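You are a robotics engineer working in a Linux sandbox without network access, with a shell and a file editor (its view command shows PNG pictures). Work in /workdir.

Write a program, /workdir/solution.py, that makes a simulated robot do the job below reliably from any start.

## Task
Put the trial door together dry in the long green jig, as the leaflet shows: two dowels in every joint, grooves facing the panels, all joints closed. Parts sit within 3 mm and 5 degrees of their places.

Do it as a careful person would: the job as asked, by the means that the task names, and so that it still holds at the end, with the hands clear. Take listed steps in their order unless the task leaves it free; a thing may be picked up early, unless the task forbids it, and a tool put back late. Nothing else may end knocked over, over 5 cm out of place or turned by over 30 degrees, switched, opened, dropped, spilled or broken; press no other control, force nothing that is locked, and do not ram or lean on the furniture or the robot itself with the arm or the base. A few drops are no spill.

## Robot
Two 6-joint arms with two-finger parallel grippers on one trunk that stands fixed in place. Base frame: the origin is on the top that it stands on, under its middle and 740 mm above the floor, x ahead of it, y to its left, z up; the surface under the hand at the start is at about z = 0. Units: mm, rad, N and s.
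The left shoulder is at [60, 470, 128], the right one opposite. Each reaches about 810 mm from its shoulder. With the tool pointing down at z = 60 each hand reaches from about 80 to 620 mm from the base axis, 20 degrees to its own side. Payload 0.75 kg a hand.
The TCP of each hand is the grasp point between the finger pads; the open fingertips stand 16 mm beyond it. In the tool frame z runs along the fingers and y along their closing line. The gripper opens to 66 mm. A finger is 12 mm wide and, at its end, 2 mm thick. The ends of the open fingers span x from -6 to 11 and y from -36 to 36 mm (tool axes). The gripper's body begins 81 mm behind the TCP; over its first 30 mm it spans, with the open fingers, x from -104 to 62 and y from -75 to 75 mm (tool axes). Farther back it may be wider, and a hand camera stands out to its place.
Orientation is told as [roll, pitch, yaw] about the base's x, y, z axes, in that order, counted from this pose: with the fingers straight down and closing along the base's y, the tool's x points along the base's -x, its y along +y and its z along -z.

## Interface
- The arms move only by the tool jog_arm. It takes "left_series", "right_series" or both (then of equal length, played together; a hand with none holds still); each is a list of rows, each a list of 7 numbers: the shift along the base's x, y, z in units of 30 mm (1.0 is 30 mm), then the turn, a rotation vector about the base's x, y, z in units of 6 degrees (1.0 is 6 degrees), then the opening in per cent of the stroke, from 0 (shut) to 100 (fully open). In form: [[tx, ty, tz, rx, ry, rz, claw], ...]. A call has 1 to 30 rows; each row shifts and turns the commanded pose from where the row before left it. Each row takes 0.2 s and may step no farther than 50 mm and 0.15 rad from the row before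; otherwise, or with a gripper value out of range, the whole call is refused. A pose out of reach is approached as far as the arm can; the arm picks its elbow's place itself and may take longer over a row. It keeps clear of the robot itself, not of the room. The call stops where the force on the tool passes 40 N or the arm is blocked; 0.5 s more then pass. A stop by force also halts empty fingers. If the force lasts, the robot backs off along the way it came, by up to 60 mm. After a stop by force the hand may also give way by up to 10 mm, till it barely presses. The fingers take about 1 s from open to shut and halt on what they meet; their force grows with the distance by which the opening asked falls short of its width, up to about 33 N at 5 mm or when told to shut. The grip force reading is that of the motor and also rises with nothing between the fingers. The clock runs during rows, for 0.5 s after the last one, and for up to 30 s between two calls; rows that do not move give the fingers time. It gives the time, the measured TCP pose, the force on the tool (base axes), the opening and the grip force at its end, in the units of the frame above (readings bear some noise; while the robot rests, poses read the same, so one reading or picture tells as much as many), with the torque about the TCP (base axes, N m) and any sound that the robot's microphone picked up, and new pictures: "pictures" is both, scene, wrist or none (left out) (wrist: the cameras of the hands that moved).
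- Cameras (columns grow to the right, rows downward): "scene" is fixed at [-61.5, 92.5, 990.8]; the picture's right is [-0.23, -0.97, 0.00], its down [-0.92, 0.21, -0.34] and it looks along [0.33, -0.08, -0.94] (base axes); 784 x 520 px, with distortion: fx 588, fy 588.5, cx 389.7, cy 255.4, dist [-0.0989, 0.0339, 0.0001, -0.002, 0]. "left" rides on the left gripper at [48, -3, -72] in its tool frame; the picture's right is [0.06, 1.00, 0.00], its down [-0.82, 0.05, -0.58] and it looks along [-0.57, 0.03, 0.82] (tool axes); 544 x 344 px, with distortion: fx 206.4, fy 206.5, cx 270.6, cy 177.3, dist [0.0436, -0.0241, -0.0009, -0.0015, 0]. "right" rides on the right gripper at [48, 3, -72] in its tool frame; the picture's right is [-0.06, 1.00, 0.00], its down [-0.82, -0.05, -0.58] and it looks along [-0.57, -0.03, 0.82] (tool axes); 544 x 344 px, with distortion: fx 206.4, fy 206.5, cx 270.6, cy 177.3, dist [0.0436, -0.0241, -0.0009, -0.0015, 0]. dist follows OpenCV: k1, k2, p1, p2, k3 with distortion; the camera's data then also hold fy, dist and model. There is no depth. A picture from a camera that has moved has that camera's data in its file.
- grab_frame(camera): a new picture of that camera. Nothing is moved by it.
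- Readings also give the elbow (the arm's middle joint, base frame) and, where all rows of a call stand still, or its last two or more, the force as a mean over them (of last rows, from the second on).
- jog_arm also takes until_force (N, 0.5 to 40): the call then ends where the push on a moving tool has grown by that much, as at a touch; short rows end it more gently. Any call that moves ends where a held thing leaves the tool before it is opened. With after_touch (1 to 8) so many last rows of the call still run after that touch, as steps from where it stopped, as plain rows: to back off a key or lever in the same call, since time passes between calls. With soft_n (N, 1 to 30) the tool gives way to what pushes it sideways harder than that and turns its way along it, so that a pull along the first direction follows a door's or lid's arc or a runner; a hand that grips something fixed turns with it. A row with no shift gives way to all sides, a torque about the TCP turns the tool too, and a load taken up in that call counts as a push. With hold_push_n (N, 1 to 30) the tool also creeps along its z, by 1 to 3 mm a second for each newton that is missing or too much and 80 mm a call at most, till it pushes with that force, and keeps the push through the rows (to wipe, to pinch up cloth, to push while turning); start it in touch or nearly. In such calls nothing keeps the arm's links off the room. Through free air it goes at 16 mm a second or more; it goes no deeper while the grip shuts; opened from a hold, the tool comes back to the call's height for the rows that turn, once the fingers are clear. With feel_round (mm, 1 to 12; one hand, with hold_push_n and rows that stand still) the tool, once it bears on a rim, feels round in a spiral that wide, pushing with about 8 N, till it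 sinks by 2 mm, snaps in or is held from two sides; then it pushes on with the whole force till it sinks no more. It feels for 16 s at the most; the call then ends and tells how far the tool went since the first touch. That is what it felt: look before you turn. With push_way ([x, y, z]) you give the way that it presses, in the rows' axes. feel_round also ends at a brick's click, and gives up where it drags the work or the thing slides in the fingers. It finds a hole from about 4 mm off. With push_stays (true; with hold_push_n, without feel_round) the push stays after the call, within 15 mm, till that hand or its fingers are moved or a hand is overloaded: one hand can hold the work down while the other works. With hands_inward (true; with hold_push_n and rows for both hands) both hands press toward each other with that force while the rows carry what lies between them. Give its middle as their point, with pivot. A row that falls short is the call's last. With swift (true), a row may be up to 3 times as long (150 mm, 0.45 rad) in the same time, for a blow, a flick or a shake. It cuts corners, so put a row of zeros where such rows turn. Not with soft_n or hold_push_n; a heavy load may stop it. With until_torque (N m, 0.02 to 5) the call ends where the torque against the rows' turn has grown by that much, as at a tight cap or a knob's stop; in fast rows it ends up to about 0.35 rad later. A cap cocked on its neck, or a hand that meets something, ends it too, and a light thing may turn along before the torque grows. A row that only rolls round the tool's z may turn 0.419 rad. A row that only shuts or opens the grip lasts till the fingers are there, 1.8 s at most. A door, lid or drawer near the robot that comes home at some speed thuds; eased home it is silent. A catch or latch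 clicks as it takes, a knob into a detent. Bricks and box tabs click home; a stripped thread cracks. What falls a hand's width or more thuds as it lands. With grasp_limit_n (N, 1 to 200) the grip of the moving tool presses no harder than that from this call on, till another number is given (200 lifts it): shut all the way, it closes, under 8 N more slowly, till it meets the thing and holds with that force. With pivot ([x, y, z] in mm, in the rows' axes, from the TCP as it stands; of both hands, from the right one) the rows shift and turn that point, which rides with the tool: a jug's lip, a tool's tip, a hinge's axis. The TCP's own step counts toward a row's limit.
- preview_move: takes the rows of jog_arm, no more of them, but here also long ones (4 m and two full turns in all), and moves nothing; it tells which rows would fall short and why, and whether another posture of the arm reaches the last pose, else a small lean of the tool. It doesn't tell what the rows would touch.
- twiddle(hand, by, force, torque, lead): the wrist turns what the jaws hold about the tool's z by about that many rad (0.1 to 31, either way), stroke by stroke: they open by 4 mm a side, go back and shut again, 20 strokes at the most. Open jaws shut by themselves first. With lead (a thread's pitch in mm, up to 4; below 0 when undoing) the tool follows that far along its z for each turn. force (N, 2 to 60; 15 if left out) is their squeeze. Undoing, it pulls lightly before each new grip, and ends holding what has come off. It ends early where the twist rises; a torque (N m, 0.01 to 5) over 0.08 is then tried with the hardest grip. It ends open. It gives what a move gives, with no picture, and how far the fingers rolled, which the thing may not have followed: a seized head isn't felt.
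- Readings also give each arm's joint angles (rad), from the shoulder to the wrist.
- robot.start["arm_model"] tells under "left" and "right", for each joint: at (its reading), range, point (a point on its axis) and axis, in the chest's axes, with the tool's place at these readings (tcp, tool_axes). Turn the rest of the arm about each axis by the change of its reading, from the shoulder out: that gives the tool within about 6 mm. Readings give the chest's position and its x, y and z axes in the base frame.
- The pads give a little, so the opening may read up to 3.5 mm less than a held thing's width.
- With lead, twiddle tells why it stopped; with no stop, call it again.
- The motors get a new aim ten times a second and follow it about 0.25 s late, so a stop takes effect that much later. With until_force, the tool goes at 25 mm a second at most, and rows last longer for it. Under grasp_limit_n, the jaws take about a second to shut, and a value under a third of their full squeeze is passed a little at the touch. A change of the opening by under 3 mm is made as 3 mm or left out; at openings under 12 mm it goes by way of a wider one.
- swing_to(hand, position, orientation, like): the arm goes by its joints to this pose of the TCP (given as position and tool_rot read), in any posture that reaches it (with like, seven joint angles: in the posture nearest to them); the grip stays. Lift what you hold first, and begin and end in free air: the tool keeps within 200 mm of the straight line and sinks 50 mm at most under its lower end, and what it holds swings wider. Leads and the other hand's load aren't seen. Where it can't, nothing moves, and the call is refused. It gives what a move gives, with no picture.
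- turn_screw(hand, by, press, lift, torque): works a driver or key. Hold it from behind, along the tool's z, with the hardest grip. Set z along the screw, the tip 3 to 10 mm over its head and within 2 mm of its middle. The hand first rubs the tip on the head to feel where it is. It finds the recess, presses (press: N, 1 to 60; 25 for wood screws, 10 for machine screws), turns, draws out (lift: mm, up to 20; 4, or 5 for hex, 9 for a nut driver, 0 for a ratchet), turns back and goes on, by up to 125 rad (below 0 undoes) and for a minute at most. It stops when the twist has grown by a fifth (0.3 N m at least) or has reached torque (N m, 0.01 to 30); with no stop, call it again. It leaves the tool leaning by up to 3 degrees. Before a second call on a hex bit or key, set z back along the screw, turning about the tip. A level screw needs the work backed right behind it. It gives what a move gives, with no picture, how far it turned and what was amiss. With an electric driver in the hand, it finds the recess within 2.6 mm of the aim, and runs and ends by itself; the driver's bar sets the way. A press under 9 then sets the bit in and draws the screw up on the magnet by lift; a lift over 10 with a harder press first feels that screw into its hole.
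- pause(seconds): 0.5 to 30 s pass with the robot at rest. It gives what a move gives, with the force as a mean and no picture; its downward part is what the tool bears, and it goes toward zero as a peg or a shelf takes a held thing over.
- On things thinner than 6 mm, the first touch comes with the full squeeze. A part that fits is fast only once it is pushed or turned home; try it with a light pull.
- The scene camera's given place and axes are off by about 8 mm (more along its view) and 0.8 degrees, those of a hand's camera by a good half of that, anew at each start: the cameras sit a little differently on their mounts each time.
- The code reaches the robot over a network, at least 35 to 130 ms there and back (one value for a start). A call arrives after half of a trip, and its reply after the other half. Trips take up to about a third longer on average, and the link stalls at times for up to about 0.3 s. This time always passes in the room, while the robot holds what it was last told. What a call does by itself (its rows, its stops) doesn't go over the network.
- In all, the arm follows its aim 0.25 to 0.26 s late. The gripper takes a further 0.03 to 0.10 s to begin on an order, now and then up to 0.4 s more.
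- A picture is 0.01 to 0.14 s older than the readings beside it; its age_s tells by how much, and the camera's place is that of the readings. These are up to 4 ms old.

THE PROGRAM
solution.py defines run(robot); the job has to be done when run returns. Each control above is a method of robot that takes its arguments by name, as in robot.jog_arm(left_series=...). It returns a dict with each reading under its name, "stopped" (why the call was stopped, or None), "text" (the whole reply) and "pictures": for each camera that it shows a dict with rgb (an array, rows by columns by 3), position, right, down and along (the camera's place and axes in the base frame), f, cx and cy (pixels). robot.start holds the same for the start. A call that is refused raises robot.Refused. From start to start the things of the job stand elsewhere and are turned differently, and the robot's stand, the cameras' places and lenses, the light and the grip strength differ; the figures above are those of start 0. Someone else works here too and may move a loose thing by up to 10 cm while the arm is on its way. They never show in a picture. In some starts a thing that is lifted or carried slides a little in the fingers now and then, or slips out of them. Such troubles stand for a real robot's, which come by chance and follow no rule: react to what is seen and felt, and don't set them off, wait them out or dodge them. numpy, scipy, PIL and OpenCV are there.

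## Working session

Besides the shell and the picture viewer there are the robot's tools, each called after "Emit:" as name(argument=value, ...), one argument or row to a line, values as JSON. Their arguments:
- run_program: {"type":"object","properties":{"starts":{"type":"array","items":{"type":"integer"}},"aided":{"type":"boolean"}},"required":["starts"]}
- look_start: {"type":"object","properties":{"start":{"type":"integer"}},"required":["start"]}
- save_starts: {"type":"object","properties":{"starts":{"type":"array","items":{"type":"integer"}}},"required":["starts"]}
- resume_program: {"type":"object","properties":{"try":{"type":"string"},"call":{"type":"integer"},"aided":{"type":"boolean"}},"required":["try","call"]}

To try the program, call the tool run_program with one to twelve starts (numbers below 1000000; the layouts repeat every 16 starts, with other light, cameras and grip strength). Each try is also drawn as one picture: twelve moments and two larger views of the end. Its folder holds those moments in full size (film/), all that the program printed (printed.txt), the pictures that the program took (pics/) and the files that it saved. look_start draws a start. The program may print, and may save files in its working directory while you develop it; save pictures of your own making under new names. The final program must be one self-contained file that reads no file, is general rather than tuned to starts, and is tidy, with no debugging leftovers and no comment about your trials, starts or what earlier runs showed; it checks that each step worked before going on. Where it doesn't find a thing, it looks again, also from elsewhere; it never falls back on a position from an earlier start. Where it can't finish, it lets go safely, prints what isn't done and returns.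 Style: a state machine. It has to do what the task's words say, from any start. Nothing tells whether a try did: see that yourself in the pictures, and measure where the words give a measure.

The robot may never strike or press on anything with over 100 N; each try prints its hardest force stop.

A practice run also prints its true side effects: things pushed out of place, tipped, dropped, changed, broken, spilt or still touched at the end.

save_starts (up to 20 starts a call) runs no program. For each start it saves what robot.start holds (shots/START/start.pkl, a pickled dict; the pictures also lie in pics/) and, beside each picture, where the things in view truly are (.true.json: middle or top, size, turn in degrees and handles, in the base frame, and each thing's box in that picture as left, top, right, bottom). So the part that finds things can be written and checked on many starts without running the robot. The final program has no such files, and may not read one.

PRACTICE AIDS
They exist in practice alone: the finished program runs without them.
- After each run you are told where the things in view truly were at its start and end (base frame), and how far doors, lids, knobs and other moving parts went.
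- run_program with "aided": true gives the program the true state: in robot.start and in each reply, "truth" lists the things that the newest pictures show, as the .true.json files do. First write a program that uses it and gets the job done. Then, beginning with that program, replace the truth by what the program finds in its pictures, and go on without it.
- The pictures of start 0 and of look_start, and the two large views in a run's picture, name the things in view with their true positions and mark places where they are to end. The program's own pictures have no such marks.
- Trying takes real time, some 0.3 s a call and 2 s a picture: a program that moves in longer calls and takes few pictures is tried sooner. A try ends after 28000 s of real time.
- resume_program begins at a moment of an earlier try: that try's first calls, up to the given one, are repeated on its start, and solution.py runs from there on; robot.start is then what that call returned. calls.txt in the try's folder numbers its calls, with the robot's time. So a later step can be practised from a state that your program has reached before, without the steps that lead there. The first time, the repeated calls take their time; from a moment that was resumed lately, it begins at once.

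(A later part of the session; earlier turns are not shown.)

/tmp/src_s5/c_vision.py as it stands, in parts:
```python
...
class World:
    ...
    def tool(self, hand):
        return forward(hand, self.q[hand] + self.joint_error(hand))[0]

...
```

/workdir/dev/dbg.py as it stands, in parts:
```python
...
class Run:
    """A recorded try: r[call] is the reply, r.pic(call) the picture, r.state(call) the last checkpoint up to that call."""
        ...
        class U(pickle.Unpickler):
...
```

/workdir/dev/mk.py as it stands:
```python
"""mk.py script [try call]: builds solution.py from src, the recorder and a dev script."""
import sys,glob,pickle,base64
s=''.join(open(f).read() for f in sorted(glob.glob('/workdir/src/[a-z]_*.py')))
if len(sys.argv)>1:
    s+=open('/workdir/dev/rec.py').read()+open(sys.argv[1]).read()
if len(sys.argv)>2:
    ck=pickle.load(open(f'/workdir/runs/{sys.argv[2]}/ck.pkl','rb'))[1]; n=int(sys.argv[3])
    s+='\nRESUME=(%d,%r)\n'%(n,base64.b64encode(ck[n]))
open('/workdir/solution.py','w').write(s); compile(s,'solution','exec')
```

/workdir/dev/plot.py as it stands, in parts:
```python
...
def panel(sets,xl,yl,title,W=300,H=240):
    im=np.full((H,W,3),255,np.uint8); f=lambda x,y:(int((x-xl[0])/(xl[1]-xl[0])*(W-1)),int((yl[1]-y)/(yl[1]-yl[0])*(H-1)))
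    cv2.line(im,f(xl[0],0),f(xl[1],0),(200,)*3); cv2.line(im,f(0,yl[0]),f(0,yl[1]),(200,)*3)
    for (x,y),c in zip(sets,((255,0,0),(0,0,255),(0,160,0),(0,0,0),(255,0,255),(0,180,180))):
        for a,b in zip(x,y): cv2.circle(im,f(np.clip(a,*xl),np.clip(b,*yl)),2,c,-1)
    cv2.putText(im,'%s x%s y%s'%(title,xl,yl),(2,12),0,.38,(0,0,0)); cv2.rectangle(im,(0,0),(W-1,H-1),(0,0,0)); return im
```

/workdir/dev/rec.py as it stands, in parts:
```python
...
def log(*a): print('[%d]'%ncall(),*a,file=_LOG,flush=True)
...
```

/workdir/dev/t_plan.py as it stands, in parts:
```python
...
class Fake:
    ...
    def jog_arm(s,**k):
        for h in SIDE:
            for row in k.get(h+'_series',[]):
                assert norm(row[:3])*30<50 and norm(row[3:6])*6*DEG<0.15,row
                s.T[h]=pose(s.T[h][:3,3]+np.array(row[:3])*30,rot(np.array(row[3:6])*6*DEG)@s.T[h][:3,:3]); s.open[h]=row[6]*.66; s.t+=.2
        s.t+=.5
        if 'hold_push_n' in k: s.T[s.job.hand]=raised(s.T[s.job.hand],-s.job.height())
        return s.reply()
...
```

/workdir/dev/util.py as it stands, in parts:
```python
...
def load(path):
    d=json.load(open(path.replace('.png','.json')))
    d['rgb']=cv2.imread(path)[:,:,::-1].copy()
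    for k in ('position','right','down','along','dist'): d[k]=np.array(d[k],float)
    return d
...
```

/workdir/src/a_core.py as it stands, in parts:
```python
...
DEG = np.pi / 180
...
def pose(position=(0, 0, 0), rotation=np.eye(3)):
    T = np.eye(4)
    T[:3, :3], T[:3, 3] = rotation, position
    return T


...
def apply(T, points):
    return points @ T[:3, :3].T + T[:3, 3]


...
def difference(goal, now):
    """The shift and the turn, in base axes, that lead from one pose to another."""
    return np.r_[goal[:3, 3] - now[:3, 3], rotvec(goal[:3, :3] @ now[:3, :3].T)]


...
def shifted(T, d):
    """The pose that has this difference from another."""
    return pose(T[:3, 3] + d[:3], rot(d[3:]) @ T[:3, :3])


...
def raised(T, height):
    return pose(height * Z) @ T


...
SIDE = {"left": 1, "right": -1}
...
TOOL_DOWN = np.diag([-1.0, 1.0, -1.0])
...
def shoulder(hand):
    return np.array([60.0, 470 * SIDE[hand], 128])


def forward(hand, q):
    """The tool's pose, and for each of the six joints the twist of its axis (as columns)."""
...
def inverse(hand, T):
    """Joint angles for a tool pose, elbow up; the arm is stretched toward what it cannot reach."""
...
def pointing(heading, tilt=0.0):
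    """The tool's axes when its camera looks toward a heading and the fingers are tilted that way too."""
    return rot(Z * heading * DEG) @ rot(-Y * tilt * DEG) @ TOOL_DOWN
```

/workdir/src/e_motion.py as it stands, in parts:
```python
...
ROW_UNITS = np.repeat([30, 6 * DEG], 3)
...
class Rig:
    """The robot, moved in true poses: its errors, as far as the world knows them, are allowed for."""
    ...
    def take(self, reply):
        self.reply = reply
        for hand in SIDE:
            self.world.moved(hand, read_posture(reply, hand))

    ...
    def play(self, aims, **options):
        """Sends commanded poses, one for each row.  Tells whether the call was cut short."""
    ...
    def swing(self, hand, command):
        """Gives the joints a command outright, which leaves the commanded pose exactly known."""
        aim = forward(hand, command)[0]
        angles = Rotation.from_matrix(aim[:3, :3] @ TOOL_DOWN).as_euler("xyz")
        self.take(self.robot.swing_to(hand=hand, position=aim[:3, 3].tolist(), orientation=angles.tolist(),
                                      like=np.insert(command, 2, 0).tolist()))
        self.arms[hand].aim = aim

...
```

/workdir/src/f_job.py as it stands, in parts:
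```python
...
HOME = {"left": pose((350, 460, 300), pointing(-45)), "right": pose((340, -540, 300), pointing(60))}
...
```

```bash
cd /workdir && cat > /tmp/p1.py <<'EOF'
import pickle,numpy as np,sys,cv2
sys.path.insert(0,'/workdir/dev'); from plot import panel
M=pickle.load(open('/tmp/moves_029.pkl','rb')); D=np.pi/180
keys=[('1','left'),('1','right'),('6','left'),('6','right'),('12','left'),('3','left')]
rows=[]
for mode in (1,2):
  ims=[]
  for j in range(5):
    sets=[]
    for key in keys:
        x=[];y=[]
        L=M[key]
        for (n0,k0,C0,q0,_),(n,kind,C,q,_) in zip(L,L[1:]):
            if kind!='free' or k0=='other': continue
            steps=np.diff(C[:,j])/D; nz=np.abs(steps)>0.01
            if mode==1 and nz.sum()==1: x.append((C[-1,j]-q0[j])/D); y.append((q[j]-q0[j])/D)
            if mode==2 and nz.sum()>3 and (np.sign(steps[nz][-3:])==np.sign(steps[nz][-1])).all() and abs(q[j]-q0[j])>1.5*D and nz[-2]: x.append(steps[nz][-1]); y.append((C[-1,j]-q[j])/D)
        sets.append((x,y))
    ims.append(panel(sets,(-2,2) if j!=1 else (-3.5,2),(-1.5,1.5),'q%d'%(j+1),380,380) if mode==1 else panel(sets,(-4,4),(-1,1) if j!=1 else (-3,1),'q%d'%(j+1),380,380))
  rows.append(np.hstack(ims))
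cv2.imwrite('/workdir/pics/a.png',np.vstack(rows))
EOF
python3 /tmp/p1.py
```

```text
(no output)
```

View /workdir/pics/a.png

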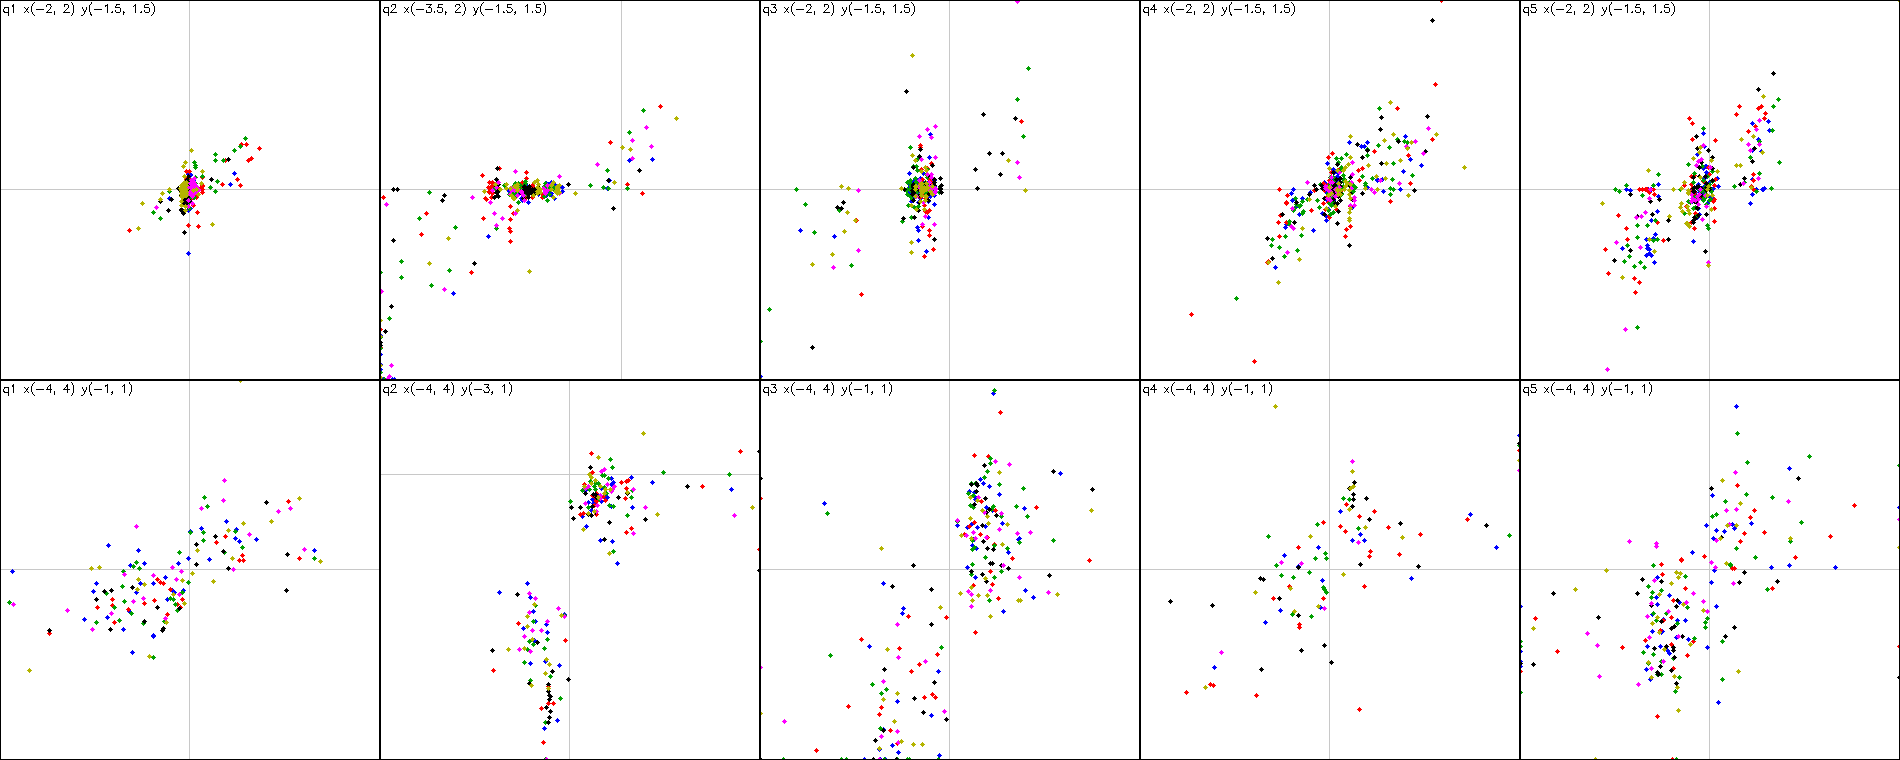

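```bash
cd /workdir && cat > /tmp/p2.py <<'EOF'
import pickle,numpy as np,sys,cv2
np.set_printoptions(precision=2,suppress=True,linewidth=200)
M=pickle.load(open('/tmp/moves_029.pkl','rb')); D=np.pi/180
F=np.arange(0.05,13,0.002)
for j in range(6):
    P1=np.zeros(len(F)); P2=P1.copy(); n=0
    for key,L in M.items():
        q=[];c=[];s=[]
        for (n0,k0,C0,q0,_),(n1,kind,C,q1,_) in zip(L,L[1:]):
            if kind=='free' and abs(q1[j]-q0[j])>2*D: q.append(q1[j]/D); c.append(C[-1,j]/D); st=np.diff(C[:,j]); s.append(np.sign(st[np.abs(st)>1e-4][-1]))
        if len(q)<40: continue
        q,c,s=map(np.array,(q,c,s)); r=c-q
        for v in (1,-1): r[s==v]-=np.median(r[s==v])
        r=np.clip(r,-.5,.5); n+=1
        P1+=np.abs(np.exp(2j*np.pi*F[:,None]*q).sum(1))**2/len(q); P2+=np.abs((np.exp(2j*np.pi*F[:,None]*c)*r).sum(1))**2/(r@r)
    for name,P in (('q',P1/n),('r|c',P2/n)):
        P=P.copy(); o=[]
        for _ in range(4):
            k=P.argmax(); o.append('%.3f:%.1f'%(1/F[k],P[k])); P[max(k-40,0):k+40]=0
        print(j+1,name,n,o)
# central moves
for key in [('1','left')]:
    L=M[key]; cnt=0
    for (n0,k0,C0,q0,_),(n,kind,C,q,_) in zip(L,L[1:]):
        j=2; st=np.diff(C[:,j])/D
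        if kind=='free' and k0!='other' and (np.abs(st)>.01).sum()==1 and abs((C[-1,j]-q0[j])/D+.3)<.2 and abs(q[j]-q0[j])>.12*D:
            print(n0,k0,(C0[-4:,j]-q0[j])/D,n,(C[:,j]-q0[j])/D,(q-q0)/D)
EOF
python3 /tmp/p2.py
```

```text
1 q 4 ['11.364:8.5', '3.788:4.9', '5.618:4.8', '1.412:4.2']
1 r|c 4 ['0.091:3.4', '0.080:3.4', '0.387:3.3', '0.094:3.2']
2 q 8 ['17.241:3.8', '3.597:2.6', '2.101:2.6', '0.144:2.5']
2 r|c 8 ['20.000:4.1', '1.168:3.6', '1.449:3.4', '0.581:3.2']
3 q 15 ['0.100:3.8', '0.148:2.5', '20.000:2.1', '0.092:2.0']
3 r|c 15 ['0.109:2.1', '0.081:2.0', '0.167:2.0', '0.209:2.0']
4 q 1 ['17.857:19.0', '3.012:14.6', '1.701:12.8', '4.065:11.0']
4 r|c 1 ['0.091:10.3', '0.087:7.9', '0.263:6.8', '0.215:6.8']
5 q 15 ['18.519:4.3', '0.080:2.3', '1.534:2.2', '0.091:2.1']
5 r|c 15 ['0.078:2.2', '0.099:2.0', '0.435:2.0', '0.679:1.9']
6 q 6 ['20.000:5.3', '5.747:3.7', '0.249:3.7', '1.894:3.5']
6 r|c 6 ['0.087:3.4', '0.101:3.2', '2.294:3.2', '0.233:3.0']
570 free [-0.09 -0.18 -0.18] 571 [-0.18 -0.22 -0.22 -0.22 -0.22] [ 0.01  0.02 -0.22 -0.4   0.44  0.23]
792 free [-3.91 -1.4   0.28  0.28] 793 [ 0.28 -0.27 -0.27] [ 0.02 -0.03  0.13 -0.   -0.11  0.24]
821 free [-2.14 -0.94 -0.12 -0.12] 822 [-0.12 -0.24 -0.24 -0.24 -0.24] [ 0.03  0.01 -0.49 -0.04  0.34 -0.17]
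824 free [-0.32 -0.32  0.53  0.53] 827 [ 0.53 -0.2  -0.2 ] [ 0.01  0.01  0.44 -0.06 -0.41  0.24]
886 free [-6.11 -2.82  0.26  0.26] 887 [ 0.26 -0.21 -0.21 -0.21 -0.21] [-0.   -0.08  0.26 -0.22 -0.18  0.06]
1079 free [ 0.38 -0.22 -0.22 -0.22] 1080 [-0.22 -0.34 -0.33 -0.33] [ 0.02  0.18 -0.3  -0.05  0.32  0.32]
1081 free [-0.34 -0.34 -0.34 -0.34] 1082 [-0.34 -0.32 -0.33 -0.33] [-0.02  0.18 -0.33  0.04  0.43  0.24]
1082 free [-0.01  0.01  0.    0.  ] 1083 [ 0.   -0.33 -0.33 -0.33] [ 0.03  0.24 -0.4  -0.02  0.36 -0.04]
1107 free [-3.58 -1.55  0.37  0.37] 1108 [ 0.37 -0.42 -0.42 -0.42 -0.42] [-0.   -0.32  0.13  0.16  0.08  0.02]
```

```bash
cd /workdir && python3 - <<'EOF'
import pickle,numpy as np
np.set_printoptions(precision=2,suppress=True,linewidth=200)
M=pickle.load(open('/tmp/moves_029.pkl','rb')); D=np.pi/180
for a,b in ((820,831),(1078,1084)):
  q0=None
  for n,kind,C,q,raw in M['1','left']:
    if a<=n<=b:
        if q0 is None: q0=q
        print(n,kind); print((C[-4:]-q0)/D); print('   -> q',(q-q0)/D,'raw',(raw-q0)/D)
EOF
python3 - <<'EOF'
exec(open('/workdir/dev/dbg.py').read())
r=Run('029_start1'); print(r[822]['text']); print(r[822]['args']); print({k:v for k,v in r[822].items() if k.startswith('left')})
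EOF
```

```text
821 free
[[ 0.1  -1.49 -2.14  0.25  1.03  0.2 ]
 [ 0.03 -1.52 -0.94 -0.05  0.37  0.15]
 [ 0.03 -1.53 -0.12 -0.17 -0.06  0.15]
 [ 0.03 -1.53 -0.12 -0.17 -0.06  0.15]]
   -> q [0. 0. 0. 0. 0. 0.] raw [-0.02  0.   -0.03  0.05 -0.03  0.  ]
822 free
[[ 0.03 -1.53 -0.24  0.03  0.52 -0.02]
 [ 0.03 -1.53 -0.24  0.03  0.52 -0.02]
 [ 0.03 -1.53 -0.24  0.03 -0.4  -0.44]
 [ 0.03 -1.53 -0.24  0.03 -0.4  -0.44]]
   -> q [ 0.03  0.01 -0.49 -0.04  0.34 -0.17] raw [-0.02  0.   -0.55 -0.06  0.31 -0.17]
823 free
[[ 0.06 -2.96 -0.74  0.53  0.22 -0.19]
 [ 0.06 -2.96 -0.74  0.53  0.22 -0.19]
 [ 0.06 -0.38 -0.73 -0.24  0.22 -0.2 ]
 [ 0.06 -0.38 -0.73 -0.24  0.22 -0.2 ]]
   -> q [ 0.06 -0.12 -0.62 -0.02  0.62 -0.28] raw [ 0.09 -0.11 -0.66 -0.06  0.6  -0.4 ]
824 free
[[ 0.09 -1.63 -0.85  0.55  0.49 -0.31]
 [ 0.09 -1.63 -0.85  0.55  0.49 -0.31]
 [ 0.09 -1.63 -0.01 -0.34 -0.33  0.25]
 [ 0.09 -1.63 -0.01 -0.34 -0.33  0.25]]
   -> q [ 0.04 -0.14 -0.54 -0.2   0.41 -0.26] raw [-0.02 -0.11 -0.55 -0.18  0.37 -0.28]
827 free
[[ 0.09 -1.63 -0.01 -0.34 -0.33  0.25]
 [ 0.07 -0.34 -0.74 -0.18  0.24  0.41]
 [ 0.07 -0.34 -0.74 -0.18  0.24  0.41]]
   -> q [ 0.06 -0.13 -0.1  -0.26  0.   -0.02] raw [ 0.09 -0.11 -0.15 -0.24 -0.03 -0.11]
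830 other
[[ 0.09 -0.21 -0.3  -0.25 -0.17  0.03]
 [ 0.09  0.09 -0.29 -0.25 -0.17  0.02]
 [ 0.08  0.41 -0.29 -0.25 -0.17  0.02]
 [ 0.08  0.41 -0.29 -0.25 -0.17  0.02]]
   -> q [ 0.07  0.53  0.07 -0.31 -0.28 -0.06] raw [ 0.09  0.58  0.02 -0.35 -0.32 -0.11]
831 other
[[ 0.1   0.95  0.11 -0.42 -0.28 -0.02]
 [ 0.1   0.95  0.11 -0.42 -0.28 -0.02]
 [ 0.1   0.95  0.11 -0.42 -0.28 -0.02]
 [ 0.1   0.95  0.11 -0.42 -0.28 -0.02]]
   -> q [ 0.11  0.61  0.08 -0.32 -0.37 -0.05] raw [ 0.09  0.58  0.02 -0.35 -0.37 -0.11]
1078 free
[[ 0.05 -0.16 -3.42  0.13  2.95  0.46]
 [ 0.05 -0.55 -1.53  0.15  1.49  0.32]
 [ 0.05 -0.9   0.28  0.18  0.06  0.17]
 [ 0.05 -0.9   0.28  0.18  0.06  0.17]]
   -> q [0. 0. 0. 0. 0. 0.] raw [ 0.01  0.09 -0.02 -0.06  0.01 -0.08]
1079 free
[[ 0.05 -0.9   0.28  0.18  0.06  0.17]
 [-0.02  0.34 -0.33 -0.    0.44  0.36]
 [-0.02  1.07 -0.32 -0.    0.67  0.53]
 [-0.02  1.07 -0.32 -0.    0.67  0.53]]
   -> q [ 0.02  0.07 -0.1  -0.    0.17 -0.06] raw [ 0.01  0.09 -0.13 -0.06  0.19 -0.08]
1080 free
[[-0.02  1.07 -0.32 -0.    0.67  0.53]
 [ 0.01  0.48 -0.44 -0.01  0.63  0.4 ]
 [ 0.01  1.22 -0.44 -0.01  0.83  0.6 ]
 [ 0.01  1.22 -0.44 -0.01  0.83  0.6 ]]
   -> q [ 0.05  0.25 -0.41 -0.05  0.48  0.26] raw [ 0.01  0.26 -0.42 -0.06  0.47  0.21]
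1081 free
[[ 0.03 -1.02 -0.74 -0.05  0.55 -0.23]
 [ 0.03  0.72 -0.74 -0.05  0.95  0.6 ]
 [ 0.03  1.46 -0.73 -0.06  1.14  0.66]
 [ 0.03  1.46 -0.73 -0.06  1.14  0.66]]
   -> q [ 0.09  0.25 -0.4  -0.14  0.45  0.09] raw [ 0.13  0.26 -0.42 -0.17  0.47  0.09]
1082 free
[[ 0.03  1.46 -0.73 -0.06  1.14  0.66]
 [ 0.08  0.79 -0.72 -0.15  0.99  0.58]
 [ 0.08  1.52 -0.72 -0.15  1.19  0.74]
 [ 0.08  1.52 -0.72 -0.15  1.19  0.74]]
   -> q [ 0.08  0.43 -0.72 -0.1   0.89  0.32] raw [ 0.13  0.49 -0.76 -0.17  0.87  0.32]
1083 free
[[ 0.08  1.52 -0.72 -0.15  1.19  0.74]
 [ 0.06  1.05 -1.05 -0.11  1.37  0.47]
 [ 0.06  1.79 -1.05 -0.11  1.51  0.47]
 [ 0.06  1.79 -1.05 -0.11  1.51  0.47]]
   -> q [ 0.11  0.67 -1.12 -0.13  1.24  0.28] raw [ 0.13  0.67 -1.16 -0.17  1.27  0.32]
1084 other
[[ 0.06  1.79 -1.05 -0.11  1.51  0.47]
 [ 0.06  1.79 -1.05 -0.11  1.51  0.47]
 [ 0.06  1.79 -1.05 -0.11  1.51  0.47]
 [ 0.06  1.79 -1.05 -0.11  1.51  0.47]]
   -> q [ 0.11  0.88 -1.64 -0.11  1.77  0.33] raw [ 0.13  0.89 -1.62 -0.06  1.79  0.32]
time_s: 1637.3
left_position: [316.6, 48.3, 280.4]
left_tool_rot: [-0.049, -0.258, -1.543]
left_ft_force: [2.0, -3.1, 1.5]
left_ft_torque: [0.2, 0.03, 0.01]
left_grip_width: 4.6
left_gripper_force: 28.0
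left_joint angles: [0.949, 0.391, 0.0, 0.871, 0.185, 1.688, -0.56]
left_elbow: [159.0, 332.0, 382.9]
right_position: [255.7, -30.5, 292.8]
right_tool_rot: [0.17, -1.018, 0.625]
right_ft_force: [-1.1, -1.9, 1.2]
right_ft_torque: [-0.07, -0.01, -0.06]
right_grip_width: 66.1
right_gripper_force: 0.2
right_joint angles: [1.323, -0.11, 0.0, 1.803, -0.77, 0.63, 1.044]
right_elbow: [65.8, -444.1, 433.1]
left joints allow a turn about the tool's z of: [2.443, -3.491]
chest position: [0.2, -0.0, 128.1]
chest axes: [[1.0, 0.0, 0.0], [0.0, 1.0, 0.0], [0.0, 0.0, 1.0]]
{'left_series': [[-0.052, 0.037, 0.01, 0.046, 0.058, -0.055, 0.0], [-0.0, -0.0, 0.0, 0.0, 0.0, 0.0, 0.0], [0.058, -0.086, 0.025, -0.13, -0.1, -0.04, 0.0], [0.0, -0.0, -0.0, -0.0, 0.0, -0.0, 0.0]]}
{'left_position': [316.6, 48.3, 280.4], 'left_tool_rot': [-0.049, -0.258, -1.543], 'left_ft_force': [2.0, -3.1, 1.5], 'left_ft_torque': [0.2, 0.03, 0.01], 'left_grip_width': 4.6, 'left_gripper_force': 28.0, 'left_joint angles': [0.949, 0.391, 0.0, 0.871, 0.185, 1.688, -0.56], 'left_elbow': [159.0, 332.0, 382.9], "left joints allow a turn about the tool's z of": [2.443, -3.491]}
```

```bash
cd /workdir && python3 - <<'EOF'
import re,glob,numpy as np
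np.set_printoptions(precision=2,suppress=True,linewidth=200)
S=[];R=[]
for f in glob.glob('runs/029_start*/log.txt'):
    for m in re.finditer(r'lead \w+ \[(.*?)\] \[(.*?)\]',open(f).read()):
        S.append(np.array(m[1].split(),float)); R.append(np.array(m[2].split(),float))
S=np.array(S);R=np.array(R); ok=np.abs(R).max(1)<1
for name,sel in (('all move',(S!=0).all(1)),('q5 only',(S[:,:4]==0).all(1)&(S[:,4]!=0)),('q3 still',(S[:,2]==0)),('q3 still,q2 moves',(S[:,2]==0)&(S[:,1]!=0)),('q3 still,q2 still',(S[:,2]==0)&(S[:,1]==0)),('q3,q5 still',(S[:,2]==0)&(S[:,4]==0))):
    r=R[sel&ok]; print(name,len(r),r.std(0)); print(np.corrcoef(r.T))
EOF
```

```text
all move 859 [0.14 0.22 0.28 0.22 0.23 0.24]
[[ 1.   -0.08 -0.01 -0.24  0.    0.51]
 [-0.08  1.   -0.63 -0.02  0.35  0.03]
 [-0.01 -0.63  1.   -0.   -0.66 -0.01]
 [-0.24 -0.02 -0.    1.   -0.07 -0.47]
 [ 0.    0.35 -0.66 -0.07  1.    0.01]
 [ 0.51  0.03 -0.01 -0.47  0.01  1.  ]]
q5 only 182 [0.03 0.03 0.11 0.09 0.24 0.13]
[[ 1.   -0.03 -0.05 -0.3   0.01  0.3 ]
 [-0.03  1.   -0.42  0.1   0.13 -0.  ]
 [-0.05 -0.42  1.    0.04 -0.36 -0.11]
 [-0.3   0.1   0.04  1.   -0.   -0.39]
 [ 0.01  0.13 -0.36 -0.    1.    0.07]
 [ 0.3  -0.   -0.11 -0.39  0.07  1.  ]]
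q3 still 998 [0.08 0.13 0.16 0.17 0.22 0.19]
[[ 1.   -0.05 -0.01 -0.11 -0.06  0.42]
 [-0.05  1.   -0.44 -0.11  0.33  0.06]
 [-0.01 -0.44  1.    0.07 -0.53 -0.12]
 [-0.11 -0.11  0.07  1.   -0.12 -0.43]
 [-0.06  0.33 -0.53 -0.12  1.    0.06]
 [ 0.42  0.06 -0.12 -0.43  0.06  1.  ]]
q3 still,q2 moves 332 [0.09 0.22 0.21 0.17 0.23 0.21]
[[ 1.   -0.07 -0.02 -0.16 -0.07  0.43]
 [-0.07  1.   -0.54 -0.2   0.51  0.09]
 [-0.02 -0.54  1.    0.16 -0.64 -0.18]
 [-0.16 -0.2   0.16  1.   -0.17 -0.49]
 [-0.07  0.51 -0.64 -0.17  1.    0.06]
 [ 0.43  0.09 -0.18 -0.49  0.06  1.  ]]
q3 still,q2 still 666 [0.08 0.04 0.12 0.17 0.21 0.18]
[[ 1.   -0.03 -0.02 -0.09 -0.05  0.43]
 [-0.03  1.   -0.21  0.04  0.11 -0.02]
 [-0.02 -0.21  1.    0.   -0.46 -0.06]
 [-0.09  0.04  0.    1.   -0.09 -0.39]
 [-0.05  0.11 -0.46 -0.09  1.    0.06]
 [ 0.43 -0.02 -0.06 -0.39  0.06  1.  ]]
q3,q5 still 363 [0.09 0.15 0.17 0.2  0.17 0.22]
[[ 1.   -0.11  0.04 -0.09 -0.05  0.41]
 [-0.11  1.   -0.47 -0.15  0.39  0.05]
 [ 0.04 -0.47  1.    0.1  -0.72 -0.17]
 [-0.09 -0.15  0.1   1.   -0.12 -0.48]
 [-0.05  0.39 -0.72 -0.12  1.    0.13]
 [ 0.41  0.05 -0.17 -0.48  0.13  1.  ]]
```

```bash
cd /workdir && cat > /tmp/p3.py <<'EOF'
exec(open('/workdir/dev/dbg.py').read())
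M=pickle.load(open('/tmp/moves_029.pkl','rb')); D=DEG
rows=[]
for key,L in M.items():
    h=key[1]; A=[]
    for (n0,k0,C0,q0,_),(n,kind,C,q,_) in zip(L,L[1:]):
        if kind!='free' or len(C)<5: continue
        d=C[-1]-C[-4]; e=C[-1]-C[-3]
        ok=(np.abs(d)>np.array([.6,3,1.6,.6,1,.6])*D)&(np.sign(d)==np.sign(e))
        T=forward(h,C[-1])[0]; reach=norm((apply(T,-80*Z)-shoulder(h))[:2])
        A.append((C[-1]-q,np.sign(d),ok,T,reach,q,n))
    if len(A)<30: continue
    r=np.array([a[0] for a in A]); s=np.array([a[1] for a in A]); ok=np.array([a[2] for a in A]); re=np.array([a[4] for a in A])/500; Q=np.array([a[5] for a in A])
    for j in range(6):
        B=np.c_[np.ones(len(r)),s[:,j],re,re*s[:,j]][:,:4 if j in(1,2) else 2]
        if j==4: B=np.c_[B,np.sin(Q[:,1]+Q[:,2]+Q[:,4])]
        g=ok[:,j]&(np.abs(r[:,j])<4*D)
        r[:,j]-=B@np.linalg.lstsq(B[g],r[g,j],rcond=None)[0]
    for a,x in zip(A,r): rows.append((key,x,a[2],a[3],a[5],a[6]))
pickle.dump(rows,open('/tmp/res.pkl','wb'))
# each joint's residual is regressed on (inverse Jacobian column) * periodic function of that Cartesian coordinate
G=[];U=[];Rr=[]
for key,x,ok,T,q,n in rows:
    h=key[1]; e=Rotation.from_matrix(T[:3,:3]@TOOL_DOWN).as_euler('xyz'); u=np.r_[T[:3,3],e/D]
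    f=lambda u:inverse(h,pose(u[:3],Rotation.from_euler('xyz',u[3:]*D).as_matrix()@TOOL_DOWN))
    Ji=np.array([(f(u+1e-3*k)-f(u))/1e-3 for k in np.eye(6)]).T/D
    x=np.clip(x/D,-.6,.6)*ok; G.append(x@Ji/np.sqrt((Ji**2*ok[:,None]).sum(0)+1e-3)); U.append(u)
G=np.array(G);U=np.array(U); print(len(G))
for k in range(6):
    F=np.arange(0.05,3,0.0002) if k<3 else np.arange(.3,12,.001)
    P=np.abs((np.exp(2j*np.pi*F[:,None]*U[:,k])*G[:,k]).sum(1))**2/(G[:,k]@G[:,k]); o=[]
    for _ in range(4):
        i=P.argmax(); o.append('%.4f:%.1f'%(1/F[i],P[i])); P[max(i-60,0):i+60]=0
    print(k,o)
EOF
python3 /tmp/p3.py
```

```text
1835
0 ['0.3902:7.8', '4.6729:6.8', '4.3860:6.3', '4.1494:6.1']
1 ['0.8131:11.3', '11.0619:8.8', '1.1740:8.3', '0.4196:7.4']
2 ['1.4209:6.7', '0.5814:6.1', '0.3977:5.4', '0.7375:5.3']
3 ['0.2141:6.4', '0.2114:5.8', '0.1519:5.5', '0.2351:5.3']
4 ['0.0986:8.5', '0.2480:7.0', '0.0881:6.5', '0.1087:5.7']
5 ['0.1063:9.4', '0.1424:8.5', '0.6031:8.1', '0.1245:7.9']
```

```bash
cd /workdir && cat > /tmp/p4.py <<'EOF'
exec(open('/workdir/dev/dbg.py').read())
M=pickle.load(open('/tmp/moves_029.pkl','rb')); D=DEG
# small single-row calls: did anything move?  list Cartesian step vs Cartesian motion
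out=[]
for key,L in M.items():
    h=key[1]
    for (n0,k0,C0,q0,_),(n,kind,C,q,_) in zip(L,L[1:]):
        if k0=='swing' and kind=='free':
            T=[forward(h,c)[0] for c in C]; d=np.array([difference(t,T[0]) for t in T])
            out.append((norm(d[:,:3],axis=1).max(),norm(d[:,3:],axis=1).max()/D,len(C),(C[-1]-C[0])/D,(q-q0)/D))
out.sort(key=lambda o:o[0])
for o in out[:40]: print('%.2f %.2f %d'%o[:3],o[3],o[4])
print()
# swings: lead after a swing
r=np.array([(q-q0)/D for key,L in M.items() for (n0,k0,C0,q0,_),(n,kind,C,q,_) in zip(L,L[1:]) if kind=='swing' and k0=='free'])
print(len(r),r.std(0),np.median(np.abs(r),0))
EOF
python3 /tmp/p4.py; grep -c "RELAX REFUSED" runs/029_start*/log.txt
```

```text
1.58 0.89 3 [ 0.01  0.   -0.   -0.48  0.    0.7 ] [ 0.09 -0.01  0.01 -0.37 -0.04  0.84]
1.63 0.60 3 [-0.    0.   -0.    0.    0.47  0.36] [ 0.01  0.   -0.03 -0.06  0.36  0.17]
2.15 0.69 5 [ 0.02 -0.01  0.03  0.57 -0.06  0.43] [-0.01 -0.01 -0.    0.07 -0.05  0.29]
2.31 0.66 5 [ 0.   -0.    0.01 -0.   -0.44 -0.  ] [-0.02  0.   -0.09 -0.04  0.4   0.01]
2.35 0.78 5 [-0.01  0.01 -0.01  0.48  0.51  0.42] [-0.03  0.02 -0.02  0.    0.12 -0.05]
2.41 0.69 3 [0.   0.   0.   0.45 0.52 0.  ] [ 0.01  0.02 -0.01  0.07  0.08  0.05]
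2.46 0.75 5 [ 0.01  0.01 -0.01 -0.36 -0.6   0.26] [ 0.    0.    0.04 -0.2  -0.4   0.04]
2.47 0.91 3 [ 0.01  0.   -0.01  0.69  0.   -0.59] [ 0.01  0.   -0.   -0.    0.01 -0.25]
2.48 0.80 5 [ 0.03 -0.02  0.01 -0.1  -0.73  0.33] [-0.04  0.01 -0.02 -0.01 -0.54  0.  ]
3.14 0.91 5 [-0.   -0.05 -0.09 -0.37 -0.7   0.  ] [-0.04 -0.07 -0.56 -0.01 -0.15 -0.08]
3.26 2.05 5 [ 0.01 -1.41  2.32  0.53 -2.89 -0.02] [ 0.   -0.5   1.81  0.43 -2.59  0.06]
3.41 0.98 3 [ 0.   -0.01  0.    0.46 -0.87  0.01] [-0.01 -0.01  0.05  0.35 -0.45  0.07]
3.51 1.08 5 [ 0.02  1.59 -3.54 -0.09  2.99 -0.35] [-0.03  0.12 -1.81  0.03  1.62 -0.02]
3.71 1.07 3 [ 0.    0.   -0.    0.84 -0.66  0.  ] [-0.09  0.02 -0.02  0.15  0.01  0.04]
3.86 1.20 3 [-0.01 -0.01  0.01 -0.53 -0.96  0.5 ] [ 0.03 -0.01 -0.02 -0.5  -0.42  0.65]
4.58 1.97 7 [-0.04 -1.38  2.61  0.39 -3.15  0.04] [ 0.03 -0.02  1.98  0.33 -2.83 -0.11]
4.62 0.71 5 [ 0.04  2.13 -4.26  0.08  2.81 -0.04] [ 0.03  1.01 -3.83 -0.01  2.64  0.04]
5.02 0.84 5 [ 0.03  1.97 -3.96  0.45  2.68  0.5 ] [ 0.    0.73 -3.49  0.1   2.5   0.58]
5.26 0.84 5 [-0.   -1.68  2.94  0.22 -1.92 -0.42] [-0.   -0.59  2.27  0.14 -1.51 -0.32]
5.83 1.50 5 [ 0.47 -1.85  2.97 -0.03 -2.6   0.41] [ 0.26 -0.55  2.05 -0.03 -2.11  0.24]
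5.86 1.90 8 [-0.   -2.32  3.62 -0.44 -3.15 -0.31] [ 0.08 -1.3   3.05 -0.52 -2.95 -0.06]
6.14 1.44 5 [-0.01 -1.85  3.22 -0.   -2.8  -0.  ] [-0.04 -0.71  2.46  0.03 -2.36  0.04]
6.42 1.49 5 [-0.01 -2.1   3.18 -0.61 -2.43 -0.04] [ 0.   -1.27  2.83 -0.44 -2.21  0.02]
6.57 1.61 5 [ 0.8  -1.81  2.66  0.   -2.39  0.43] [ 0.76 -0.75  2.   -0.14 -1.92  0.31]
6.65 1.07 6 [ 0.01 -2.19  3.82 -0.05 -2.44  0.09] [-0.05 -0.9   3.62  0.04 -2.64  0.02]
6.69 2.26 6 [-0.01 -1.74  1.68  0.32 -2.12  0.44] [ 0.02 -0.68  1.3   0.3  -1.93  0.06]
6.91 0.57 5 [-0.01  0.01  1.29  0.4  -1.52 -0.35] [-0.07 -0.03  0.46  0.08 -1.13 -0.15]
6.93 1.77 8 [-0.24 -2.34  3.94  0.14 -3.33 -0.61] [-0.2  -0.63  3.16  0.1  -2.75 -0.42]
6.94 3.67 6 [-1.76 -2.23  3.04  3.63 -2.16 -1.02] [-1.7  -0.86  2.43  3.65 -1.69 -0.91]
7.25 2.24 5 [-0.   -1.99  3.06 -0.72 -3.18  0.55] [ 0.03 -0.59  2.21 -0.4  -2.38  0.36]
7.51 1.71 5 [-0.12 -2.26  3.57  0.86 -2.72 -0.59] [-0.16 -1.23  2.97  0.84 -2.29 -0.58]
7.66 0.68 3 [-0.    1.47 -1.01  0.5  -0.   -0.  ] [ 0.04  0.49 -0.62 -0.03 -0.01  0.03]
7.69 1.14 5 [ 0.48 -2.06  2.58 -0.58 -1.42 -0.26] [ 0.32 -0.95  2.27 -0.67 -1.71  0.12]
7.81 1.27 7 [ 0.63 -3.01  5.27 -0.02 -3.21 -0.09] [ 0.44 -1.88  4.97  0.08 -2.82 -0.02]
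7.92 0.67 4 [ 0.01 -0.05  1.65 -0.23 -2.18  0.33] [ 0.03  0.01  1.38 -0.23 -2.01  0.62]
8.10 1.41 4 [ 0.01  1.99 -1.96  0.64  1.21  0.03] [-0.11  0.79 -1.18  0.18  0.95 -0.24]
8.23 2.32 5 [-0.02 -2.56  2.78  0.06 -2.49 -0.5 ] [ 0.06 -0.9   2.28 -0.34 -1.85 -0.29]
8.50 1.00 3 [-0.02  1.73 -1.22  0.    0.01  0.68] [-0.01  0.56 -0.59 -0.13 -0.17  1.12]
8.56 0.72 4 [ 0.01  0.01  1.6   0.36 -1.95 -0.44] [-0.   -0.01  0.75  0.41 -1.24 -0.29]
8.73 1.36 5 [ 0.02  1.    0.   -0.27 -0.   -0.59] [-0.06  0.03 -0.01  0.12  0.02 -0.33]

118 [0.04 0.04 0.11 0.09 0.15 0.08] [0.01 0.02 0.03 0.03 0.09 0.03]
runs/029_start0/log.txt:1
runs/029_start1/log.txt:0
runs/029_start12/log.txt:0
runs/029_start13/log.txt:0
runs/029_start15/log.txt:0
runs/029_start2/log.txt:0
runs/029_start3/log.txt:0
runs/029_start4/log.txt:0
runs/029_start5/log.txt:0
runs/029_start6/log.txt:0
runs/029_start7/log.txt:0
runs/029_start8/log.txt:0
```

```bash
cd /workdir && cat > /tmp/p5.py <<'EOF'
exec(open('/workdir/dev/dbg.py').read())
import os
D=DEG
if not os.path.exists('/tmp/rows029.pkl'):
    A={}
    for d in sorted(glob.glob('/workdir/runs/029_start*')):
        R=pickle.load(open(d+'/rec.pkl','rb'))
        for h in SIDE:
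            A[d.split('start')[1],h]=[(n,None if c=='swing_to' else np.array(k[h+'_series'])[:,:6],r['time_s']) for n,(c,k,r) in enumerate(R) if (c=='swing_to' and k['hand']==h) or (c=='jog_arm' and h+'_series' in k)]
    pickle.dump(A,open('/tmp/rows029.pkl','wb'))
A=pickle.load(open('/tmp/rows029.pkl','rb')); rows=pickle.load(open('/tmp/res.pkl','rb'))
feat={}
for key,L in A.items():
    since=np.zeros(6); ever=np.zeros(6); cnt=0
    for n,r,t in L:
        if r is None: since=since*0; cnt=0; continue
        since=since+r.sum(0); ever=ever+r.sum(0); cnt+=1; feat[key,n]=(since,ever,r.sum(0),cnt)
G=[];U=[];K=[]
for key,x,ok,T,q,n in rows:
    h=key[1]; Ji=np.array([(inverse(h,shifted(T,1e-4*k*ROW_UNITS))-inverse(h,T))/1e-4 for k in np.eye(6)]).T/D/30
    x=np.clip(x/D,-.6,.6)*ok; G.append(x@Ji/np.sqrt((Ji**2*ok[:,None]).sum(0)+1e-3)); U.append(feat[key,n][:3]); K.append(feat[key,n][3])
G=np.array(G);U=np.array(U);K=np.array(K)
for m,name in enumerate(('since swing','ever','call')):
  for k in range(6):
    F=np.arange(2,60,0.005)
    P=np.abs((np.exp(2j*np.pi*F[:,None]*U[:,m,k])*G[:,k]).sum(1))**2/(G[:,k]@G[:,k]); o=[]
    for _ in range(3):
        i=P.argmax(); o.append('%.4f:%.1f'%(1/F[i],P[i])); P[max(i-60,0):i+60]=0
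    print(name,k,o)
for a,b in ((1,2),(2,5),(5,10),(10,20),(20,99)): print(a,b,G[(K>=a)&(K<b)].std(0),((K>=a)&(K<b)).sum())
EOF
python3 /tmp/p5.py
```

```text
since swing 0 ['0.0257:5.4', '0.0173:4.4', '0.0672:4.4']
since swing 1 ['0.0569:9.5', '0.0884:7.6', '0.1120:7.1']
since swing 2 ['0.0510:8.1', '0.0171:6.2', '0.3273:6.1']
since swing 3 ['0.0207:8.4', '0.0209:7.9', '0.0500:7.5']
since swing 4 ['0.0612:15.0', '0.0626:8.4', '0.3937:8.2']
since swing 5 ['0.0379:7.2', '0.0179:6.8', '0.0189:6.5']
ever 0 ['0.0256:6.7', '0.0178:6.7', '0.0674:4.3']
ever 1 ['0.0577:13.7', '0.0498:7.3', '0.0278:7.0']
ever 2 ['0.0580:6.3', '0.2516:6.0', '0.0549:6.0']
ever 3 ['0.0250:8.5', '0.0276:7.6', '0.0232:7.4']
ever 4 ['0.0203:7.2', '0.0592:6.9', '0.0545:6.6']
ever 5 ['0.0565:8.6', '0.0364:8.1', '0.0371:7.9']
call 0 ['0.0176:9.9', '0.0220:7.2', '0.0172:6.7']
call 1 ['0.0245:8.8', '0.0179:7.9', '0.0477:7.1']
call 2 ['0.0293:8.8', '0.0262:7.2', '0.0280:5.9']
call 3 ['0.0213:6.3', '0.0241:5.3', '0.0194:4.9']
call 4 ['0.5000:10.6', '0.0868:6.4', '0.4132:6.3']
call 5 ['0.0378:7.7', '0.0383:6.0', '0.0392:5.7']
1 2 [0.26 0.27 0.28 0.28 0.27 0.2 ] 112
2 5 [0.24 0.25 0.25 0.26 0.25 0.19] 586
5 10 [0.25 0.27 0.28 0.29 0.28 0.21] 600
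10 20 [0.26 0.29 0.28 0.3  0.28 0.22] 389
20 99 [0.26 0.3  0.31 0.33 0.3  0.24] 148
```

```bash
cd /workdir && cat > /tmp/p6.py <<'EOF'
exec(open('/workdir/dev/dbg.py').read())
D=DEG
A=pickle.load(open('/tmp/rows029.pkl','rb')); rows=pickle.load(open('/tmp/res.pkl','rb'))
feat={}
for key,L in A.items():
    since=np.zeros(6); seg=0
    for n,r,t in L:
        if r is None: since=since*0; seg+=1; continue
        since=since+r.sum(0); feat[key,n]=(since*ROW_UNITS/np.repeat([1,D],3),seg)
G=[];U=[];K=[];K2=[];G2=[]
for key,x,ok,T,q,n in rows:
    h=key[1]; e=Rotation.from_matrix(T[:3,:3]@TOOL_DOWN).as_euler('xyz'); u=np.r_[T[:3,3],e/D]
    f=lambda u:inverse(h,pose(u[:3],Rotation.from_euler('xyz',u[3:]*D).as_matrix()@TOOL_DOWN))
    Ji=np.array([(f(u+1e-3*k)-f(u))/1e-3 for k in np.eye(6)]).T/D
    J2=np.array([(inverse(h,shifted(T,1e-3*k*np.repeat([1,D],3)))-inverse(h,T))/1e-3 for k in np.eye(6)]).T/D
    x=np.clip(x/D,-.6,.6)*ok; G.append(x@Ji/np.sqrt((Ji**2*ok[:,None]).sum(0)+1e-3)); G2.append(x@J2/np.sqrt((J2**2*ok[:,None]).sum(0)+1e-3)); U.append((u,feat[key,n][0])); K.append(hash(key)); K2.append(hash((key,feat[key,n][1])))
G,G2,U,K,K2=map(np.array,(G,G2,U,K,K2))
for name,g,u,kk in (('abs per arm',G,U[:,0],K),('abs per seg',G,U[:,0],K2),('sum per seg',G2,U[:,1],K2)):
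  for k in range(6):
    F=np.arange(0.1,3,0.0005) if k<3 else np.arange(.5,10,.002); P=0; den=0
    for v in np.unique(kk):
        s=kk==v; y=g[s,k]-g[s,k].mean(); P=P+np.abs((np.exp(2j*np.pi*F[:,None]*u[s,k])*y).sum(1))**2; den+=y@y
    P/=den; o=[]; sd=P.std(); P=(P-P.mean())/sd
    for _ in range(3):
        i=P.argmax(); o.append('%.4f:%.1f'%(1/F[i],P[i])); P[max(i-60,0):i+60]=0
    print(name,k,o)
EOF
python3 /tmp/p6.py; ls runs | grep 025; grep -v CHECK runs/025_start*/log.txt | head -24 | cut -c1-170
```

```text
abs per arm 0 ['0.3949:3.7', '0.5292:3.3', '0.3504:3.1']
abs per arm 1 ['0.7366:6.4', '0.8003:4.4', '2.0986:4.3']
abs per arm 2 ['2.1739:5.1', '0.7348:4.1', '0.9017:3.9']
abs per arm 3 ['0.1729:3.1', '0.1005:2.7', '0.2260:2.7']
abs per arm 4 ['0.1478:5.1', '0.1933:4.3', '0.1434:4.2']
abs per arm 5 ['0.1082:4.7', '0.1256:4.0', '0.6266:3.5']
abs per seg 0 ['2.4272:3.6', '0.7713:3.3', '0.5322:3.1']
abs per seg 1 ['0.9212:3.8', '0.3442:3.5', '0.4781:3.3']
abs per seg 2 ['0.9794:4.1', '1.5873:4.0', '0.6050:3.5']
abs per seg 3 ['0.1264:2.8', '0.9506:2.5', '0.1317:2.4']
abs per seg 4 ['0.2458:3.7', '0.1534:3.6', '0.1580:3.6']
abs per seg 5 ['0.1776:3.5', '0.1062:3.4', '0.1232:3.1']
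sum per seg 0 ['2.4272:3.6', '0.7713:3.3', '0.5322:3.1']
sum per seg 1 ['0.9212:3.8', '0.3442:3.5', '0.4781:3.3']
sum per seg 2 ['0.9794:4.1', '1.5873:4.0', '0.6050:3.5']
sum per seg 3 ['1.1468:4.4', '0.4660:3.4', '0.6693:3.2']
sum per seg 4 ['0.1105:4.0', '0.1164:3.8', '0.1144:3.5']
sum per seg 5 ['0.1074:4.0', '0.2279:3.8', '0.1986:3.2']
025_start2
025_start3
runs/025_start2/log.txt:[7] swing 1.4000000000000004 0.8999999999999986
runs/025_start2/log.txt:[10] swing 1.4000000000000004 0.9000000000000004
runs/025_start2/log.txt:[10] pose 150 140 0 [ 45.    19.54  80.23   0.    80.22 -45.  ]
runs/025_start2/log.txt:[11]   [-1.15 -2.    1.55 -1.15 -1.23 -1.15] [-0.14 -2.3  -0.05 -0.18 -0.1  -0.21] [-0.2  -2.58  0.11 -0.06 -0.14 -0.39]
runs/025_start2/log.txt:[12]   [-1.25 -2.1   1.65 -1.25 -1.33 -1.25] [ 0.04 -2.41 -0.01 -0.28 -0.12 -0.04] [-0.13 -2.69  0.22 -0.16 -0.24 -0.33]
runs/025_start2/log.txt:[13]   [-1.35 -2.2   1.75 -1.35 -1.43 -1.35] [-0.03 -2.46  0.08 -0.02 -0.23 -0.21] [-0.04 -2.73  0.25 -0.26 -0.32 -0.24]
runs/025_start2/log.txt:[14]   [-1.45 -2.3   1.85 -1.45 -1.53 -1.45] [-0.12 -2.56  0.19 -0.12 -0.33 -0.3 ] [-0.11 -2.81  0.41 -0.08 -0.5  -0.16]
runs/025_start2/log.txt:[15]   [-1.55 -2.4   1.95 -1.55 -1.63 -1.55] [-0.09 -2.66  0.28 -0.22 -0.43 -0.37] [-0.19 -2.85  0.45 -0.08 -0.51  0.05]
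runs/025_start2/log.txt:[16]   [-1.65 -2.5   2.05 -1.65 -1.73 -1.65] [-0.2  -2.37  0.09  0.01 -0.12 -0.1 ] [-0.13 -2.58  0.13  0.03 -0.05 -0.05]
runs/025_start2/log.txt:[17]   [-0.35  0.5  -0.05 -0.35 -0.28 -0.35] [ 0.19 -0.38 -0.63  0.    0.12  0.02] [ 0.15 -0.18 -0.73  0.24  0.08  0.16]
runs/025_start2/log.txt:[18]   [-0.25  0.6  -0.15 -0.25 -0.18 -0.25] [ 0.24 -0.33 -0.63  0.09  0.16  0.08] [ 0.05 -0.19 -0.73  0.27  0.13  0.07]
runs/025_start2/log.txt:[19]   [-0.15  0.7  -0.25 -0.15 -0.08 -0.15] [ 0.12 -0.34 -0.58  0.19  0.21 -0.03] [-0.02 -0.17 -0.82  0.43  0.22  0.  ]
runs/025_start2/log.txt:[20]   [-0.05  0.8  -0.35 -0.05  0.02 -0.05] [ 0.21 -0.32 -0.72  0.04  0.27  0.1 ] [ 0.09 -0.5  -0.41  0.11 -0.17  0.08]
runs/025_start2/log.txt:[21]   [ 0.05  0.9  -0.45  0.05  0.12  0.05] [ 0.25 -0.31 -0.68  0.11  0.21  0.25] [ 0.18 -0.37 -0.54  0.14 -0.01  0.18]
runs/025_start2/log.txt:[22]   [ 0.15  1.   -0.55  0.15  0.22  0.15] [ 0.08 -0.21 -0.77  0.2   0.31  0.08] [ 0.13 -0.27 -0.68  0.24  0.11  0.23]
runs/025_start2/log.txt:[23]   [-0.45 -1.3   0.85 -0.45 -0.53 -0.45] [-0.08 -2.52  0.44 -0.07 -0.41 -0.15] [-0.15 -2.57  0.25 -0.01 -0.22 -0.23]
runs/025_start2/log.txt:[24]   [ 0.15  1.   -0.55  0.15  0.22  0.15] [ 0.03 -0.19 -0.95  0.28  0.38  0.06] [ 0.13 -0.3  -0.77  0.11  0.22  0.13]
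runs/025_start2/log.txt:[25]   [-0.45 -1.3   0.85 -0.45 -0.53 -0.45] [-0.15 -2.5   0.22  0.01 -0.28 -0.21] [-0.06 -2.56  0.37 -0.01 -0.33 -0.14]
runs/025_start2/log.txt:[26]   [ 0.15  1.   -0.55  0.15  0.22  0.15] [ 0.09 -0.22 -0.9   0.17  0.23  0.1 ] [ 0.02 -0.28 -1.04  0.33  0.38 -0.04]
runs/025_start2/log.txt:[27]   [-0.45 -1.3   0.85 -0.45 -0.53 -0.45] [-0.07 -2.52  0.14  0.02 -0.03 -0.09] [-0.04 -2.58  0.76 -0.38 -0.52 -0.05]
runs/025_start2/log.txt:[28]   [ 0.15  1.   -0.55  0.15  0.22  0.15] [ 0.17 -0.22 -0.76  0.15  0.25  0.35] [ 0.14 -0.26 -0.85  0.14  0.21  0.03]
runs/025_start2/log.txt:[29]   [0. 0. 0. 0. 0. 0.] [ 0.02 -1.22 -0.17  0.17 -0.16  0.17] [ 0.02 -1.27 -0.19 -0.01 -0.12 -0.08]
runs/025_start2/log.txt:[34] swing 0.9000000000000057 0.8999999999999986
runs/025_start2/log.txt:[37] swing 0.8999999999999986 0.9000000000000057
```

```bash
cd /workdir && cp -r src /tmp/src_s6 && cat > dev/x5.py <<'EOF'
@recorded
def run(robot):
    rig=Rig(robot); w=rig.world
    for hand in SIDE:
        if w.tool(hand)[2, 3] < 280:
            rig.play({hand: [raised(rig.arms[hand].aim, up) for up in (20, 40, 60)]})
        rig.swing(hand, inverse(hand,HOME[hand]))
    P={h:pose((400,470*SIDE[h],300),pointing(0)) for h in SIDE}
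    def reset():
        for h in SIDE: rig.swing(h,inverse(h,P[h]))
    def jog(rows): rig.take(robot.jog_arm(**{h+'_series':[[*map(float,r),100.] for r in rows] for h in SIDE}))
    def series(name,axis,step,n,joint,split=1,tail=0):
        reset(); e=np.eye(6)[axis]; jog([-e*.6]); jog([e*.3]); q0={h:w.q[h].copy() for h in SIDE}; out=[]
        for k in range(n):
            jog([e*step/split]*split+[e*0]*tail); out.append([(w.q[h]-q0[h])[joint]/DEG for h in SIDE])
        log(name,step,split,tail); log(np.array(out).T)
    for step,n in ((.01,24),(.03,14),(.07,12),(.13,10)): series('rz',5,step,n,5)
    series('rz',5,.13,10,5,10)
    series('rz',5,.13,10,5,1,3)
    for step,n in ((.01,24),(.03,14),(.07,12),(.13,8)): series('ty',1,step,n,0)
    series('ty',1,.13,8,0,10)
    for j in (5,4,3,0):
        reset(); out=[]; c={h:inverse(h,P[h]) for h in SIDE}
        for d in (-2,*np.arange(-.6,.3,.08)):
            for h in SIDE: rig.swing(h,c[h]+np.eye(6)[j]*d*DEG)
            out.append([(w.q[h]-c[h])[j]/DEG-d for h in SIDE])
        log('swing',j); log(np.array(out).T)
EOF
python3 dev/mk.py dev/x5.py
```

```text
(no output)
```

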